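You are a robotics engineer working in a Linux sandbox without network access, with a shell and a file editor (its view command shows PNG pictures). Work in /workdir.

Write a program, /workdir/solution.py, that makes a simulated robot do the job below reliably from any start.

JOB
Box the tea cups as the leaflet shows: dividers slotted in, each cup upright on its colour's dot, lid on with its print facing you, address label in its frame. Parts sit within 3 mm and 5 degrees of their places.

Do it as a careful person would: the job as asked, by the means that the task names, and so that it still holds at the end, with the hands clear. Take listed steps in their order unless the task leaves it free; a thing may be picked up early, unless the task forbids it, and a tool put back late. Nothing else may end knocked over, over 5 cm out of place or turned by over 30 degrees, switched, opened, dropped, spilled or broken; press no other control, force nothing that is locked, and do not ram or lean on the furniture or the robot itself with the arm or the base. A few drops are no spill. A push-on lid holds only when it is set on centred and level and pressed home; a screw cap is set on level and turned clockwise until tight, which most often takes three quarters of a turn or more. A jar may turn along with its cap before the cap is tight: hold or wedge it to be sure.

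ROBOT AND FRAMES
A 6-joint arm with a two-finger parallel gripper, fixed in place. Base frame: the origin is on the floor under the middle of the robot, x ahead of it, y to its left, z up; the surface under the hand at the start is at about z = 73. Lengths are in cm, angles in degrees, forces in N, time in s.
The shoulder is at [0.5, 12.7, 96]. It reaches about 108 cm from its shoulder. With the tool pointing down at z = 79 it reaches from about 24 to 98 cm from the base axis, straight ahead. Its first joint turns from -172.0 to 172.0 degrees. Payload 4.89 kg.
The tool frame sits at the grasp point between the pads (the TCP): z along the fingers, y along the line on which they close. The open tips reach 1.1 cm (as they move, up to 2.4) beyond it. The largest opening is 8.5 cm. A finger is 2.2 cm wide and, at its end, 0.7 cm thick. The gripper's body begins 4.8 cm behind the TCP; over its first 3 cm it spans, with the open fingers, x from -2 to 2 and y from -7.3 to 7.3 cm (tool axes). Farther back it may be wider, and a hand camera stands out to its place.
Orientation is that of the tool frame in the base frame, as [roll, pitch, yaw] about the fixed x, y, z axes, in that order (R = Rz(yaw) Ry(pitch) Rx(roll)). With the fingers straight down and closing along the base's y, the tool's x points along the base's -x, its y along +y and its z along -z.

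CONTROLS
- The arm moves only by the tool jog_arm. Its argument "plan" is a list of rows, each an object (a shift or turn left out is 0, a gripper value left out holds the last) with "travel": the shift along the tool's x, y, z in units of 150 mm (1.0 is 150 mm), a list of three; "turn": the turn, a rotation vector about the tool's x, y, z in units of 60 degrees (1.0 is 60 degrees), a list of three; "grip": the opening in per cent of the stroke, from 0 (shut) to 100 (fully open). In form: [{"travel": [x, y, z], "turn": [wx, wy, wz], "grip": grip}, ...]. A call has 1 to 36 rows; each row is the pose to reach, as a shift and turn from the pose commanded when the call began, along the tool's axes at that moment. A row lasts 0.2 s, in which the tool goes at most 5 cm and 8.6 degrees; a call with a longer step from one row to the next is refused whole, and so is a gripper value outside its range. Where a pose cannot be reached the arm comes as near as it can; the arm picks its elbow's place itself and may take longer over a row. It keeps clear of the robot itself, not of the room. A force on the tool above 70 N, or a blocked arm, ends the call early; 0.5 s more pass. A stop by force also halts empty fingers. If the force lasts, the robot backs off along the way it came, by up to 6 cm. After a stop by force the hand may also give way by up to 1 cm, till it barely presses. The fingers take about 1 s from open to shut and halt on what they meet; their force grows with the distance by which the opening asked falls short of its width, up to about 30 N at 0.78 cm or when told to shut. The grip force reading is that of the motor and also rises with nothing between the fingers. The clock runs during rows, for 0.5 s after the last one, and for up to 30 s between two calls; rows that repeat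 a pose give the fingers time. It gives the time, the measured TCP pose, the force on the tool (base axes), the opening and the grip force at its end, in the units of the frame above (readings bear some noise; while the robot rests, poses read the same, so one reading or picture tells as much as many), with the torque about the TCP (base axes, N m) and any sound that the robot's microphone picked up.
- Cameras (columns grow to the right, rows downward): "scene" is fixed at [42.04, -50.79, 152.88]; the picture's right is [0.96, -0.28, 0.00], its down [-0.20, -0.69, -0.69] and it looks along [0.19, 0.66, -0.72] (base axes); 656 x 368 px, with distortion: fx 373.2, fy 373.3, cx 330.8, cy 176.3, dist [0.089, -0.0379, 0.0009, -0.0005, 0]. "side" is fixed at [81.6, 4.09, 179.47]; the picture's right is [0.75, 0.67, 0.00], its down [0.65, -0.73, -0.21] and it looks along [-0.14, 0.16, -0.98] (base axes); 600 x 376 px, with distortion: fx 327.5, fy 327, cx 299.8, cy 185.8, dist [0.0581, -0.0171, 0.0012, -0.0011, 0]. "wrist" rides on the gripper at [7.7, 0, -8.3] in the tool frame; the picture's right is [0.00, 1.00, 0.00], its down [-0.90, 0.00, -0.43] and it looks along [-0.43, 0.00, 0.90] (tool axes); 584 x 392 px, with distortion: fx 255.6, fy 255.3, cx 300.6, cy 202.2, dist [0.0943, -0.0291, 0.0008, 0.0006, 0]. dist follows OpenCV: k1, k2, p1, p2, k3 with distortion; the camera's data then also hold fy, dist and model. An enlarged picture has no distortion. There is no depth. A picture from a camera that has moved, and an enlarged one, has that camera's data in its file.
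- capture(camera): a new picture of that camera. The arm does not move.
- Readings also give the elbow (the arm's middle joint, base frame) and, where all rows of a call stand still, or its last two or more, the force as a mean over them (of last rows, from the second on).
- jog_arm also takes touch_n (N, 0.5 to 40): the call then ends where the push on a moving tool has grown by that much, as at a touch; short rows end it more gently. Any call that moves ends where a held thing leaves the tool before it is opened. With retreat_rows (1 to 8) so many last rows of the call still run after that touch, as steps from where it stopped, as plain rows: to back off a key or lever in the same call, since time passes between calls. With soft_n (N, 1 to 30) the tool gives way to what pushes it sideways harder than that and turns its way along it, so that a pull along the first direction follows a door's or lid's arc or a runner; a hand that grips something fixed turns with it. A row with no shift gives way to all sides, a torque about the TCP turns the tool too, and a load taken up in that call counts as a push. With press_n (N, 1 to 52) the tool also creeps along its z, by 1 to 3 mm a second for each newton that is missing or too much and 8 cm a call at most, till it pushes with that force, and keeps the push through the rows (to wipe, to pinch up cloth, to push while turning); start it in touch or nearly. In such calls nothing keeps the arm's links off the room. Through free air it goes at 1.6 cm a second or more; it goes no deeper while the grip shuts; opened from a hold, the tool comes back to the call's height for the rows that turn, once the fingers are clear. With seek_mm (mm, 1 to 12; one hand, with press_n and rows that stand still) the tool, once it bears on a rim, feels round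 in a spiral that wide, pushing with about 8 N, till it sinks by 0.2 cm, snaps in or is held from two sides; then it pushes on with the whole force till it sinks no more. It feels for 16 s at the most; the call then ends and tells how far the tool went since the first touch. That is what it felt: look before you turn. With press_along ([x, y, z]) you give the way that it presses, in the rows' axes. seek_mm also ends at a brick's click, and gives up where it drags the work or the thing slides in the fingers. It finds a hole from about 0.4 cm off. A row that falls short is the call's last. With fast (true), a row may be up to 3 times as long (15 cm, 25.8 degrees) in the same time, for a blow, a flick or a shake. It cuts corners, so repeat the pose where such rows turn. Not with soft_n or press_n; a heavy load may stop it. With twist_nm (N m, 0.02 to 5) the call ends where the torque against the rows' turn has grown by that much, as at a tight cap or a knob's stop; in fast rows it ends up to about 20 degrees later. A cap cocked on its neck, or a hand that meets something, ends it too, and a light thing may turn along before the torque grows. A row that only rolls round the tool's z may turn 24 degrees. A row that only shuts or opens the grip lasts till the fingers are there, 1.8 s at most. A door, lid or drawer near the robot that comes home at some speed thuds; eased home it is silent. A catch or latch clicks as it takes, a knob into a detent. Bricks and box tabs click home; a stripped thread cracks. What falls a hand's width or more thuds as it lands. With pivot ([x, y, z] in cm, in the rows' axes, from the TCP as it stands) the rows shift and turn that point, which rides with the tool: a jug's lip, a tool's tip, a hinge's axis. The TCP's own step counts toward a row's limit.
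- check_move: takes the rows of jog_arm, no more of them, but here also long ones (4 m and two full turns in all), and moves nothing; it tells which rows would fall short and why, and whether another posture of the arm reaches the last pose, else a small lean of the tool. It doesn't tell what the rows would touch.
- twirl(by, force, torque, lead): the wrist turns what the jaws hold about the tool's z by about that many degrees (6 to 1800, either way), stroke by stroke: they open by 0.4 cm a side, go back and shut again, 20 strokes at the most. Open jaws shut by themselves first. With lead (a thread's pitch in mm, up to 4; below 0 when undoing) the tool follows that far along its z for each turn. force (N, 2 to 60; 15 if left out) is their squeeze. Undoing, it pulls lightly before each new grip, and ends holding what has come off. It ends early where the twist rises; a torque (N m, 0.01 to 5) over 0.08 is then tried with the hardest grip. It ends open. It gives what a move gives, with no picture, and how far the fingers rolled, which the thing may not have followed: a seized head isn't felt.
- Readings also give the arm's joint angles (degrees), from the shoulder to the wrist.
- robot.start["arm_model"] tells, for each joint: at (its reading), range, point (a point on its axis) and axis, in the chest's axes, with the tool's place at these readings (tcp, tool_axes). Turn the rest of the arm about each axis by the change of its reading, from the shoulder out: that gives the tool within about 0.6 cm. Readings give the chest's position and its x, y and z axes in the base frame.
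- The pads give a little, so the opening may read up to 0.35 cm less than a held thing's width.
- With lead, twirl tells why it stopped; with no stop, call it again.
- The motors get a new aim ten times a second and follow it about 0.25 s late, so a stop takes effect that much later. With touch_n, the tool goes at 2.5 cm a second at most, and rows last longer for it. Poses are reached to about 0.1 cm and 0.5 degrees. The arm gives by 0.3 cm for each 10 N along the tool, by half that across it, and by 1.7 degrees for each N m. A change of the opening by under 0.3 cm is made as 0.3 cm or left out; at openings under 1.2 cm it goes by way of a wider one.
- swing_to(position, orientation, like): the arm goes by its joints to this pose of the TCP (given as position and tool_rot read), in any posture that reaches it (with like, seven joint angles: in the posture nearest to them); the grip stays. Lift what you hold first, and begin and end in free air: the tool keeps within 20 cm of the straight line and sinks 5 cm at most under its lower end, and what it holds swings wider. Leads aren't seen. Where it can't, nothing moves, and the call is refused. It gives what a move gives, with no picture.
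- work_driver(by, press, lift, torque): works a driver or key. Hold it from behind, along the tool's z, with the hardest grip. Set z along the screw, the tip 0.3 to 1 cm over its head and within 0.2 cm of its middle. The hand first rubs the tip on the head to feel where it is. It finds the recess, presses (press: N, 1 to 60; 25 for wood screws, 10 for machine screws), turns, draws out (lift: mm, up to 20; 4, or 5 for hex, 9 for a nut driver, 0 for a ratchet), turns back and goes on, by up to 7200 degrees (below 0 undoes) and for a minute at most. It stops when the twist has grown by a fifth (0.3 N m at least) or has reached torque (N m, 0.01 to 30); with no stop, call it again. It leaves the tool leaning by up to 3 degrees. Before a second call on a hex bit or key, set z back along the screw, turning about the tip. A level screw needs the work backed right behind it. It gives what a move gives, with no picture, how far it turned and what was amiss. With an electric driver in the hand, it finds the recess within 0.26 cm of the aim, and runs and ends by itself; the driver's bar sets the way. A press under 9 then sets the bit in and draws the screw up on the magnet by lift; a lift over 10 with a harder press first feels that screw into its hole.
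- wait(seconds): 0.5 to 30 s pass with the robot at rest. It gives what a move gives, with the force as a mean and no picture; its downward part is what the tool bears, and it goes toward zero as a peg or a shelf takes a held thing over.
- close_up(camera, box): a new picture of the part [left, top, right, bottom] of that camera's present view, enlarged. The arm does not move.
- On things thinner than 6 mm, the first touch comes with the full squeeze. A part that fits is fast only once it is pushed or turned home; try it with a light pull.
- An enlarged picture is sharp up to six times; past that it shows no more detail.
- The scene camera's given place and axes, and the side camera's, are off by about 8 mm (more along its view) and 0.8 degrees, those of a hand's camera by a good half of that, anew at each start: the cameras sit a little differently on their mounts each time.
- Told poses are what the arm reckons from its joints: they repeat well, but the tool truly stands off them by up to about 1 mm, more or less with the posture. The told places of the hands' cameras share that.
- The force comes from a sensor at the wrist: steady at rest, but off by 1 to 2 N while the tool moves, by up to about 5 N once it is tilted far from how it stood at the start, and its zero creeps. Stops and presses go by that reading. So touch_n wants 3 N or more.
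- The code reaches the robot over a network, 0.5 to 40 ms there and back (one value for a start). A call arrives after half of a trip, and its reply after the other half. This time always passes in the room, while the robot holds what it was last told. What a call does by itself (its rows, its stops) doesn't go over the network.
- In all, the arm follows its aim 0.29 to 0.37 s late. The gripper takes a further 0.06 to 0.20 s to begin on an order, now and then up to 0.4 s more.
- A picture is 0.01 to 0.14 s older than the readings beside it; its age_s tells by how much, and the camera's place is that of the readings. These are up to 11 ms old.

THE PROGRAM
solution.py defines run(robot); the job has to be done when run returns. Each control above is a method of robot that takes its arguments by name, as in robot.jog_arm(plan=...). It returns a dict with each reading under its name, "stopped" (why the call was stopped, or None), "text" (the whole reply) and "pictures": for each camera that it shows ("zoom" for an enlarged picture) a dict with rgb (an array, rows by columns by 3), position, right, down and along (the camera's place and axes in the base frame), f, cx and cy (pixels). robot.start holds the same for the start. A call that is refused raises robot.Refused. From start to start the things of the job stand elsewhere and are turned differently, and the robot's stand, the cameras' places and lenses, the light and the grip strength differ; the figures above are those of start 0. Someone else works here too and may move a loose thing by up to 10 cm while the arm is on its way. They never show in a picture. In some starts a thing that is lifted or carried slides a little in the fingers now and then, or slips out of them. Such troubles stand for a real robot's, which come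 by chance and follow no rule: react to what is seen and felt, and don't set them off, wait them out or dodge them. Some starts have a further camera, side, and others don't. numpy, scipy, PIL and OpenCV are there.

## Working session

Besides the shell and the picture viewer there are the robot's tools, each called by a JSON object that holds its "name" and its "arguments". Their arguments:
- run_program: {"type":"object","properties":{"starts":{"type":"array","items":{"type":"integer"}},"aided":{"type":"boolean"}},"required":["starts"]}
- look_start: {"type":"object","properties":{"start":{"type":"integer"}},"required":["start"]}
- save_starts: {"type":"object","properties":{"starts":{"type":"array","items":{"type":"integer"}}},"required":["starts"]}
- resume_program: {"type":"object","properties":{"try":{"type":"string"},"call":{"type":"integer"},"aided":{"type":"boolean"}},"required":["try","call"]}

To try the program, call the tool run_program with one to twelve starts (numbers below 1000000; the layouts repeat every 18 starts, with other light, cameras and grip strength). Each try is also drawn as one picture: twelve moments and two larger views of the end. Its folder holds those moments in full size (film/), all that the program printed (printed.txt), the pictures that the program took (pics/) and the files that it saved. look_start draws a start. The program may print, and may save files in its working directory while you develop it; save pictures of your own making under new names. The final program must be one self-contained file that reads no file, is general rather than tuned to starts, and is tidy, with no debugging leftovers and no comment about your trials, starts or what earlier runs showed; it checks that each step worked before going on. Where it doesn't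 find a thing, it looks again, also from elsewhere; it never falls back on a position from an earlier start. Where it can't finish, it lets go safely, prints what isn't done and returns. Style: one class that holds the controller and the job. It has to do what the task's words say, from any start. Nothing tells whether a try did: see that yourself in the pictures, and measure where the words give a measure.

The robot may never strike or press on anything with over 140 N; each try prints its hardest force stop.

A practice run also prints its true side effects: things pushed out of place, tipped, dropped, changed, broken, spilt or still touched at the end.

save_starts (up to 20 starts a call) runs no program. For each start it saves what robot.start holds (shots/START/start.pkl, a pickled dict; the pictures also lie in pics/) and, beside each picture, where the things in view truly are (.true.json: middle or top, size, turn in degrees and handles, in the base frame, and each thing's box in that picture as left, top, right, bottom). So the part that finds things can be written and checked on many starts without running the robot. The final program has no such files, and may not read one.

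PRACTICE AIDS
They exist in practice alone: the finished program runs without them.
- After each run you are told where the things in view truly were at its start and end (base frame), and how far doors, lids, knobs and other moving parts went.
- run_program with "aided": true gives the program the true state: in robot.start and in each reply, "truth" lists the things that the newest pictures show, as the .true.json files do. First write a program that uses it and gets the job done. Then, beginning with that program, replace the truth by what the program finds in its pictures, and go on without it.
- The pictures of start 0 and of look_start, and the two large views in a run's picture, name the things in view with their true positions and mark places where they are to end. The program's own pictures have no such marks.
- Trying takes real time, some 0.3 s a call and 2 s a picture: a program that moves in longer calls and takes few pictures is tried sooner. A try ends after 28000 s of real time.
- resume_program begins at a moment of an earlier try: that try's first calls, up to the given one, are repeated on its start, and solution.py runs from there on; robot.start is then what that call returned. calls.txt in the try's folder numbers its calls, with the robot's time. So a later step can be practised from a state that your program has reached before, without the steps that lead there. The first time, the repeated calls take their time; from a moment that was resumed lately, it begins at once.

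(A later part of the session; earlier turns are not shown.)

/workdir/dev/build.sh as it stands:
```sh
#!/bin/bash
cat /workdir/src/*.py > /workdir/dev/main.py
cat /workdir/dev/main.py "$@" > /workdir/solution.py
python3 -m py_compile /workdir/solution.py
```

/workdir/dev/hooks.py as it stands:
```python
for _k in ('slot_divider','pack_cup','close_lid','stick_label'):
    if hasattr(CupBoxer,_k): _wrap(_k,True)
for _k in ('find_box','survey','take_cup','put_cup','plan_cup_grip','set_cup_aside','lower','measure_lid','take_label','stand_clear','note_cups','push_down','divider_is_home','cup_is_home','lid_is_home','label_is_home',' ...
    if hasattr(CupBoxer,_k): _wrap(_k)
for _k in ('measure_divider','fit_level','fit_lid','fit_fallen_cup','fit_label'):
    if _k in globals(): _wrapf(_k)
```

```bash
cd /workdir && cat src/12_fit.py
```

```text
def shows(view, points):
    """Whether the points lie in the picture and clear of the fingers."""
    local = (np.asarray(points, float) - view.place) @ view.axes
    across, down = (local[..., k] / np.maximum(local[..., 2], 1e-3) for k in (0, 1))
    return in_picture(view, points) & ((down < 0.08 + 0.006 * view.opening) | (np.abs(across) < view.opening / 24))


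def light(rgb):
    return np.log(rgb + 12)


def slope(values, step, order=1, blur=0.7):
    """A derivative along each row of samples, per pixel; the samples lie step pixels apart."""
    return ndimage.gaussian_filter1d(values, blur / step, 1, order=order, mode="nearest") / step ** order


def any_edge(rgb, step, _scale=None):
    return np.linalg.norm(slope(light(rgb), step), axis=-1)


def rising_edge(rgb, step, _scale):
    return slope(np.sqrt(rgb.max(-1)), step) / 4


def paper_edge(rgb, step, _scale):
    white = rgb.min(-1)
    return -2 * slope(white, step) / (white.max(1, keepdims=True) + 12)


def gold_line(rgb, step, scale):
    """How clearly the frame's line runs through each sample, at scale pixels to the centimetre."""
    blur = max(0.8, 0.4 * FRAME_LINE * scale)
    return -slope(np.sqrt(np.maximum(rgb[..., 1] - 0.6 * rgb[..., 2], 0) + 4) / 3, step, 2, blur) * blur ** 2


def fit_outline(views, model, state, reaches, response=any_edge, weights=None):
    """Fit a model's edges to the pictures. The model gives points and tangents for a state and a view.

    Returns the state and the share of the model's visible points that found an edge where the fit puts it.
    """
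    start = state = np.array(state, float)
    weights = np.full(len(state), 0.05) if weights is None else np.asarray(weights)
    for reach in reaches:
        marks, count = [], 0
        for view in views:
            points, tangents = model(state, view)
            index = np.flatnonzero(shows(view, points))
            if len(index) < 3:
                continue
            pixels = project(view, points[index])
            normals = (project(view, points[index] + 0.01 * tangents[index]) - pixels)[:, ::-1] * [-1, 1]
            normals /= np.linalg.norm(normals, axis=1, keepdims=True) + 1e-12
            scale = view.focal[0] / np.median((points[index] - view.place) @ view.axes[:, 2])
            span = max(reach * scale, 1.2)
            offsets = np.linspace(-1, 1, 81) * (span + 3 + 0.15 * scale)
            rays = (pixels[:, None] + normals[:, None] * offsets[None, :, None]).astype(np.float32)
            rgb = cv2.remap(view.rgb, rays[..., 0], rays[..., 1], cv2.INTER_CUBIC, borderMode=cv2.BORDER_REPLICATE)
            inside = np.abs(offsets) <= span
            shift, strength = peak_offsets(
                response(np.clip(rgb, 0, 255), offsets[1] - offsets[0], scale)[:, inside], offsets[inside])
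            found = (strength > 0.04) & (np.abs(shift) < 0.95 * span)
            marks.append((view, index[found], (pixels + normals * shift[:, None])[found], normals[found], scale))
            count += len(index)
        if count == 0 or sum(len(mark[1]) for mark in marks) < 2 * len(state):
            return state, 0.0

        def misfit(state):
            return np.concatenate([np.sum((project(view, model(state, view)[0][index]) - pixels) * normals, 1) / scale
                                   for view, index, pixels, normals, scale in marks] + [weights * (state - start)])

        fit = least_squares(misfit, state, loss="cauchy", f_scale=reach / 5)
        state = fit.x
    limits = np.concatenate([np.full(len(mark[1]), max(0.05, 0.6 / mark[4])) for mark in marks])
    return state, np.sum(np.abs(fit.fun[:len(limits)]) < limits) / count


def edge_field(rgb):
    """The direction of the edges in a picture as doubled angles, of length near 1 where an edge is clear."""
    logs = ndimage.gaussian_filter(light(rgb), (0.8, 0.8, 0))
    slopes = np.gradient(logs, axis=0) + 1j * np.gradient(logs, axis=1)
    return np.sum(slopes ** 2, -1) / (np.sum(np.abs(slopes) ** 2, -1) + 0.04 ** 2)


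def peaks(score, least, spacing):
    """Indices of the local maxima above the least score, the highest first."""
    found = np.argwhere((score == ndimage.maximum_filter(score, spacing)) & (score > least))
    return sorted(map(tuple, found), key=lambda index: -score[index])


def bore_outline(centre, axes=np.eye(3)):
    rays = circle(48) @ axes.T
    return centre + rays * CUP_BORE, np.cross(axes[:, 2], rays)


def blend(views, grid, feature, margin=0.0):
    """A feature of the pictures on a level grid, averaged over the views with most weight on the steepest."""
    total, seen = 0.0, 1e-3
    size = 2 * int(margin / (grid[1, 0, 0] - grid[0, 0, 0])) + 1
    for view in views:
        clear = ndimage.uniform_filter(np.float32(shows(view, grid)), size, mode="nearest") > 0.9
        weight = clear * ((view.place[2] - grid[0, 0, 2]) / np.linalg.norm(grid - view.place, axis=-1)) ** 3
        total, seen = total + weight * feature(sample(view, grid)), seen + weight
    return total / seen


def match(grid, radius, yaws, *layers):
    """Slide a turning template over the grid. A layer is a feature map and its weights at (along, across).

    An edge field counts as 1 on edges across the yaw and -1 on edges along it.
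    Returns the best score at each place and the yaw that gave it.
    """
    offsets = radii(radius, grid[1, 0, 0] - grid[0, 0, 0])
    best, best_yaw = np.full(grid.shape[:2], -np.inf), np.zeros(grid.shape[:2])
    for yaw in yaws:
        spin = np.exp(-1j * np.radians(yaw))
        local = offsets * spin
        score = sum(cv2.filter2D(np.float32((feature * spin ** 2).real if np.iscomplexobj(feature) else feature), -1,
                                 np.float32(weights(local.real, local.imag)), borderType=cv2.BORDER_CONSTANT)
                    for feature, weights in layers)
        best_yaw[score > best] = yaw
        best = np.maximum(best, score)
    return best, best_yaw


def mean_over(mask):
    return mask / np.sum(mask)


def outside(along, across, half):
    """The distance beyond a rectangle's outline; below 0 within it."""
    return np.maximum(np.abs(along) - half[0], np.abs(across) - half[1])


def tinted(rgb, middle, spread, least):
    """From 0 to 1, how surely a colour has about that hue and at least that saturation."""
    return (np.clip((saturation(rgb) - least) / 0.1, 0, 1)
            * np.clip((spread - np.abs(wrap(hue(rgb) - middle))) / 8, 0, 1))


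def card_brown(rgb):
    return tinted(rgb, 32, 24, 0.15)


def gold(rgb):
    return tinted(rgb, 40, 28, 0.2)


def maroon(rgb):
    return tinted(rgb, 350, 24, 0.2)


def thin_lines(rgb):
    """From 0 to 1, how clearly a thin bright line of the dividers' colour runs through each sample."""
    logs = light(rgb[..., 0])
    xx, xy, yy = (ndimage.gaussian_filter(logs, 1.3, order=order) for order in ((2, 0), (1, 1), (0, 2)))
    on_lid = ndimage.grey_opening(maroon(rgb), 3)
    return np.clip((np.hypot(xx - yy, 2 * xy) - xx - yy) / 0.08, 0, 1) * card_brown(rgb) * (1 - ndimage.maximum_filter(on_lid, 9))


def find_dividers(views, centre, half, length, yaws=range(0, 180, 2)):
    """Standing dividers of this length whose top edges lie at the centre's height, the clearest first."""
    grid = level_grid(centre, half, 0.12)

    def weights(along, across):
        strip, past = np.exp(-(across / 0.16) ** 2), np.abs(along) - length / 2
        return mean_over(strip * (past < 0)) - 0.5 * mean_over(strip * (past > 0.2) * (past < 1.5))

    score, yaw = match(grid, length / 2 + 1.5, yaws, (blend(views, grid, thin_lines), weights))
    return [SimpleNamespace(place=grid[index], yaw=yaw[index], length=length, score=score[index])
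            for index in peaks(score, 0.3, int(6 / 0.12))]


def find_lid(views, centre, half):
    """The lid whose top lies at the centre's height; its yaw points from the handle to the frame."""
    grid = level_grid(centre, half, 0.25)

    def top(along, across):
        beyond = outside(along, across, LID_HALF)
        return mean_over(beyond < 0) - 0.5 * mean_over((beyond > 0.2) * (beyond < 1.5))

    def frame(along, across):
        beyond = np.abs(outside(along - FRAME_AT, across, FRAME_HALF))
        return mean_over(beyond < 0.25) - mean_over((beyond > 0.5) * (beyond < 1.0))

    golden = blend(views, grid, gold)
    score, yaw = match(grid, 17, range(0, 360, 3), (np.maximum(blend(views, grid, maroon), golden), top), (golden, frame))
    index = np.unravel_index(np.argmax(score), score.shape)
    return SimpleNamespace(place=grid[index], yaw=yaw[index], score=score[index])


def find_label(views, centre, half):
    """The label lying at the centre's height; its yaw is the way its text reads."""
    grid = level_grid(centre, half, 0.15)

    def paper(rgb):
        logs = light(rgb.min(-1))
        sheet = ndimage.grey_closing(logs, 7)
        return np.clip((logs - ndimage.minimum_filter(sheet, 9)) / 0.12, 0, 1) * (saturation(rgb) < 0.2)

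    def ink(rgb):
        logs = light(rgb.max(-1))
        return np.clip((ndimage.grey_closing(logs, 7) - logs) / 0.2, 0, 1)

    def margin(along, across):
        beyond = outside(along, across, LABEL_HALF)
        return mean_over((beyond < -0.08) * (beyond > -0.4)) - mean_over((beyond > 0.1) * (beyond < 0.45))

    def barcode(along, across):
        return mean_over(outside(along, across + 1.4, (2.5, 0.45)) < 0) - mean_over(np.abs(outside(along, across, LABEL_HALF)) < 0.3)

    score, yaw = match(grid, 5.2, range(0, 360, 4), (blend(views, grid, paper), margin), (blend(views, grid, ink), barcode))
    index = np.unravel_index(np.argmax(score), score.shape)
    return SimpleNamespace(place=grid[index], yaw=yaw[index], score=score[index])


def find_leaflet(views, centre, half):
    """The middle of the leaflet's lower edge, which lies at the centre's height, and the way it leans back."""
    grid = level_grid(centre, half, 0.25)

    def brighter(rgb):
        return np.clip(ndimage.gaussian_filter(light(rgb.min(-1)), 1, order=(1, 0)) / 0.06, -1, 1)

    def foot(along, across):
        strip, past = np.exp(-(along / 0.3) ** 2), np.abs(across) - LEAFLET_WIDTH / 2
        return mean_over(strip * (past < 0)) - 0.3 * mean_over(strip * (past > 0.3) * (past < 3))

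    score, yaw = match(grid, LEAFLET_WIDTH / 2 + 3, np.arange(-20, 20.1, 1), (blend(views, grid, brighter), foot))
    index = np.unravel_index(np.argmax(score), score.shape)
    up, side, _ = (turn(Z, yaw[index]) @ turn(Y, -LEAFLET_LEAN)).T
    ys = np.arange(-50, 50, 0.2)
    sheet = grid[index] + np.arange(1, 12)[:, None, None] * up + ys[:, None] * side
    rise = sum(np.mean(np.clip(slope(light(sample(view, sheet).min(-1)), 1, blur=2) / 0.06, -1, 1) * shows(view, sheet), 0)
               for view in views)
    width = round(LEAFLET_WIDTH / 0.2)
    middle = ys[np.argmax(rise[:-width] - rise[width:])] + LEAFLET_WIDTH / 2
    return SimpleNamespace(place=grid[index] + side * middle, yaw=yaw[index], score=score[index])


def find_cups(views, centre, half):
    """Upright cups whose rims lie at the centre's height, the clearest first."""
    grid = level_grid(centre, half, 0.1)
    offsets = radii(CUP_RADIUS + 0.3, 0.1)
    ring = sum(np.exp(-((np.abs(offsets) - radius) / 0.1) ** 2) for radius in (CUP_BORE, CUP_RADIUS))
    kernel = mean_over(ring) * np.exp(-2j * np.angle(offsets))
    score = blend(views, grid, lambda rgb: fftconvolve(edge_field(rgb), kernel, "same").real, 1.8)
    cups = []
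    for index in peaks(score, 0.57, 35):
        watching = [view for view in views if shows(view, bore_outline(grid[index])[0]).mean() > 0.8]
        place, share = fit_outline(watching, lambda p, _: bore_outline(at_height(p, centre[2])), grid[index][:2],
                                   (0.25, 0.12), rising_edge)
        place = at_height(place, centre[2])
        if share > 0.3:
            inside = place + circle(24)[None] * np.array([1.3, 1.6, 1.9])[:, None, None]
            colour = colour_name(np.array([sample(view, inside) for view in watching]))
            cups.append(SimpleNamespace(place=place, axis=Z, colour=colour, share=share, score=score[index]))
    return cups


def cup_outline(rim, axis, view):
    """Points and tangents on the silhouette of a cup."""
    side = np.cross(axis, view.place - rim)
    side /= np.linalg.norm(side)
    arc = np.linspace(0.3, np.pi - 0.3, 14)
    profiles = [(np.linspace(0.2, CUP_WAIST - 0.1, 12), np.full(12, CUP_RADIUS)),
                np.linspace((CUP_WAIST, CUP_RADIUS), (CUP_HEIGHT, CUP_FOOT), 6)[1:-1].T]
    curves = [rim - np.outer(depths, axis) + np.outer(widths, side) * sign for depths, widths in profiles for sign in (1, -1)]
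    for end, radius, out in ((rim, CUP_RADIUS, axis), (rim - axis * CUP_HEIGHT, CUP_FOOT, -axis)):
        bulge = np.cross(axis, side) * np.sign((view.place - end) @ out)
        curves.append(end + radius * (np.outer(np.cos(arc), side) + np.outer(np.sin(arc), bulge)))
    return np.concatenate(curves), np.concatenate([np.gradient(curve, axis=0) for curve in curves])


def upright(cup):
    return cup.axis[2] > 0.95


def cup_middle(cup):
    return cup.place - cup.axis * CUP_HEIGHT / 2


def fit_fallen_cup(views, middle, yaw):
    """The cup that lies about there, with its mouth whichever way along the yaw fits better; None if none does."""
    def pose(state):
        axis = turn(Z, state[3]) @ turn(Y, state[4]) @ X
        return state[:3] + axis * CUP_HEIGHT / 2, axis

    views = sorted((view for view in views if shows(view, middle + circle(8) * 3).all()),
                   key=lambda view: np.linalg.norm(view.place - middle))[:5]
    state, share = max((fit_outline(views, lambda state, view: cup_outline(*pose(state), view), [*middle, way, 0],
                                    (0.8, 0.4, 0.2), any_edge, [0.05, 0.05, 0.3, 0.003, 0.02])
                        for way in (yaw, yaw + 180)), key=lambda fit: fit[1])
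    if share < 0.5:
        return None
    rim, axis = pose(state)
    top = state[:3] + np.linspace(-2, 2, 9)[:, None, None] * axis + circle(6) * 0.8 + Z * 1.6
    return SimpleNamespace(place=rim, axis=axis, colour=colour_name(np.array([sample(view, top) for view in views])),
                           share=share)


def find_fallen_cups(views, centre, half):
    """Places at the centre's height, and yaws, where something like a cup lies on its side; the clearest first."""
    grid = level_grid(centre, half, 0.15)

    def outline(along, across):
        sides = np.exp(-((np.abs(across) - CUP_RADIUS) / 0.25) ** 2) * (np.abs(along) < 2.5)
        ends = np.exp(-((np.abs(along) - CUP_HEIGHT / 2) / 0.5) ** 2) * (np.abs(across) < 1.3)
        return 0.7 * mean_over(ends) - mean_over(sides)

    score, yaw = match(grid, 5, range(0, 180, 6), (blend(views, grid, edge_field, 0.6), outline))
    return [(grid[index], yaw[index], score[index]) for index in peaks(score, 0.8, 20)]


def rectangle(half, step=0.25, inset=0.35):
    """Points on the outline of a level rectangle, with their anticlockwise tangents."""
    points, tangents = [], []
    for quarter in range(4):
        out, ahead = turn(Z, 90 * quarter)[:, :2].T
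        span = half[1 - quarter % 2] - inset
        for t in np.linspace(-span, span, int(2 * span / step)):
            points.append(out * half[quarter % 2] + ahead * t)
            tangents.append(ahead)
    return np.array(points), np.array(tangents)


def placed(outline, place, axes):
    return place + outline[0] @ axes.T, outline[1] @ axes.T


def fit_level(views, outline, thing, reaches, response):
    """The place and yaw at which a level outline fits the pictures, starting from the thing's; its size may give a little."""
    height = thing.place[2]
    state, share = fit_outline(views, lambda p, _: placed(outline, at_height(p, height), turn(Z, p[2]) * p[3]),
                               [*thing.place[:2], thing.yaw, 1], reaches, response, [0.05, 0.05, 0.005, 5])
    return SimpleNamespace(place=at_height(state, height), yaw=state[2], share=share * (abs(state[3] - 1) < 0.04))


def frame_outline():
    """The line of the gold frame, from the middle of the lid's top."""
    points, tangents = rectangle(FRAME_HALF)
    return points + X * FRAME_AT, tangents


def hand_points(opening):
    """Points on the hand's surface, in the tool frame."""
    half, tip = opening / 2, tip_reach(opening)
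    profile = np.array([(3.75, 0, -10), (2.0, 0, -7.8), (2.0, 0, -4.8), (2.0, half + 0.4, -1.8), (1.1, half, -1.6),
                        (1.1, half, tip), (1.1, half + 0.7, tip), (1.1, half + 1.3, tip - 0.8), (1.4, half + 1.3, -1.2),
                        (1.4, half + 3.2, -2.2), (2.0, max(half + 3.7, 6.2), -5.5), (2.0, 7.3, -7.8), (3.75, 3.75, -10)])
    camera = np.array([(3.75, 1.5, -9.3), (6.3, 1.5, -9.3), (8.8, 1.5, -8.2), (9.8, 1.5, -10.6), (7.3, 1.5, -11.7)])
    cable = np.array([(-2.0, 1.5, -8.2), (-5.7, 1.5, -8.2), (-5.7, 1.5, -12.0)])

    def dense(corners):
        return np.concatenate([np.linspace(a, b, 4)[:-1] for a, b in zip(corners, corners[1:])] + [corners[-1:]])

    return np.concatenate([dense(profile) * (x, y, 1) for x in (-1, 0, 1) for y in (-1, 1)]
                          + [dense(part) * (1, y, 1) for part in (camera, cable) for y in (-1, 0, 1)])


def pinching(yaw, elevation):
    """Tool axes that point along the yaw and down by the elevation, with one finger over the other."""
    return turn(Z, yaw) @ turn(Y, elevation - 90) @ facing(90)


def measure_divider(view, divider):
    """The divider's place and yaw from a picture taken nearly in its plane, or None where it is not there."""
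    along, across, _ = turn(Z, divider.yaw).T
    half = divider.length / 2
    ts, ss = np.arange(-half + 0.2, half - 0.1, 0.1), np.arange(-50, 51) * 0.025
    pixel = np.linalg.norm(divider.place - view.place) / view.focal[0]
    rgb = sample(view, divider.place + ts[:, None, None] * along + ss[None, :, None] * across)
    edges = np.minimum(any_edge(rgb, 0.025 / pixel), 0.3)
    tops = np.sqrt(np.roll(edges, 6, 1) * np.roll(edges, -6, 1)) * card_brown(rgb) * light(rgb[..., 0])
    ends = np.arange(-36, 37) / 2
    first, last = (grid[..., None] for grid in np.meshgrid(ends, ends, indexing="ij"))
    columns = 50 + first + (last - first) * (ts + half) / (2 * half)
    score = ndimage.map_coordinates(tops, [np.arange(len(ts)) + 0 * columns, columns], order=1).mean(-1)
    first, last = ends[list(np.unravel_index(np.argmax(score), score.shape))] * 0.025
    yaw = divider.yaw + np.degrees((last - first) / (2 * half))
    place, along = divider.place + across * (first + last) / 2, turn(Z, yaw) @ X

    # Its place along that line comes from the long one's notches, or from the short one's end away from the camera.
    offsets = np.arange(-60, 61) * 0.025
    rgb = sample(view, place + along * np.add.outer(NOTCHES if divider.length == LONG else [half], offsets)[..., None])
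    if divider.length == LONG:
        marks = slope(light(rgb[..., 0]), 0.025, 2, 0.15) / 200
    else:
        brown = card_brown(rgb)
        marks = any_edge(rgb, 0.025 / pixel) * np.maximum(np.roll(brown, 8, 1) - np.roll(brown, -8, 1), 0)
    (shift,), (strength,) = peak_offsets(marks.sum(0)[None, 10:-10], offsets[10:-10])
    if score.max() < 0.4 or strength < 0.04:
        return None
    return SimpleNamespace(place=place + along * shift, yaw=yaw, length=divider.length, score=score.max(), strength=strength)


def fit_lid(views, lid, reaches):
    """The lid's pose, fitted to the line of its frame from a guess; None where the pictures don't bear it out."""
    outline = frame_outline()

    def pose(state):
        return lid.place + lid.axes @ state[:3], lid.axes @ turn(state[3:], 1)

    state, share = fit_outline(views, lambda state, _: placed(outline, *pose(state)), np.zeros(6), reaches, gold_line,
                               [0.05, 0.05, 0.05, 0.02, 0.01, 0.01])
    place, axes = pose(state)
    return SimpleNamespace(place=place, axes=axes, yaw=heading(axes[:, 0]), share=share) if share > 0.6 else None


def label_path(goal, slopes):
    """Tool poses that give the label's thirds these slopes while its far edge rests where it is to end.

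    The goal has the label's place and yaw, and the depth to which its near third is pinched.
    """
    along = turn(Z, goal.yaw) @ X
    lengths = LABEL_THIRD + np.array([0, 0, tip_reach(0) - goal.pinch])
    return [(goal.place + along * (LABEL_HALF[0] - lengths @ np.cos(np.radians(row))) + Z * (lengths @ np.sin(np.radians(row))),
             pinching(goal.yaw, row[2])) for row in slopes]


def fit_label(view, near, thirds, reach=0.45):
    """The level label within reach of a guess, fitted by the outline of these thirds; None where it is not seen."""
    points, tangents = rectangle(LABEL_HALF, 0.15, 0.25)
    part = np.isin(np.round(points[:, 0] / LABEL_THIRD), thirds)
    label = fit_level([view], (points[part], tangents[part]), near, np.geomspace(reach, 0.12, 4), paper_edge)
    margin = label.place + (points[part] * 0.9) @ turn(Z, label.yaw).T
    return label if label.share > 0.7 and colour_name(sample(view, margin[None])) == "white" else None
```

```bash
cd /workdir && dev/build.sh dev/log.py dev/full.py && cat dev/full.py dev/si.py dev/ls.py && ls runs | tail -5
```

```text
_run=run
def run(robot): _run(_Counting(robot))
import re,glob,sys
for f in sorted(glob.glob('/workdir/runs/%s*/log.txt'%sys.argv[1])):
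    out=[];cur=None;kind=''
    for l in open(f):
        if l.startswith('> slot_divider'): kind='L' if '25.00' in l else 's'
        if l.startswith('> close_lid'): kind='lid'
        if l.startswith('> pack_cup'): kind='cup'
        if l.startswith('> stand_clear'): kind='back'
        if l.startswith(('> slide_in','> feel_in')): cur=[]; out.append((kind,cur))
        elif l.startswith('> lower'): lev=' 10 0.20' in l
        elif l.startswith('< lower') and cur is not None: cur.append(('(%.1f)' if lev else '%.1f')%float(l.split()[2]))
        elif 'seek_mm' in l and cur is not None: cur.append('seek')
        elif l.startswith(('> ','!!')) and not l.startswith('> level'): cur=None
    print(f.split('/')[3][4:],' | '.join(k+' '+','.join(c) for k,c in out))
import re,glob,sys
for p in sys.argv[1:]:
  for f in sorted(glob.glob('/workdir/runs/%s*/log.txt'%p)):
    out=[];on=False
    for l in open(f):
        if l.startswith('> stick_label'): on=True; out.append('||')
        if not on: continue
        if l.startswith('> lay_label'): out.append('LAY'+l.split()[2])
        if l.startswith('< label_miss'): out.append(re.sub(r'[\[\] ]+',' ',l[13:].strip()).replace(', 0.0 ',' ').replace(',','').strip()+';')
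        if l.startswith('  look label_on_lid'): out.append('on:')
        if l.startswith('< lower') and not any('home' in o for o in out[-1:]): out.append('low'+l.split()[2])
        if l.startswith('> label_is_home'): out.append('home')
        if l.startswith('< label_is_home'): out.append(l.split()[2])
    s=' '.join(out); s=re.sub(r'(home.*?)((low\S+ ){6})',r'\1',s)
    print(f.split('/')[3],s[:330])
044_start40
044_start42
044_start45
044_start48
044_start53
```

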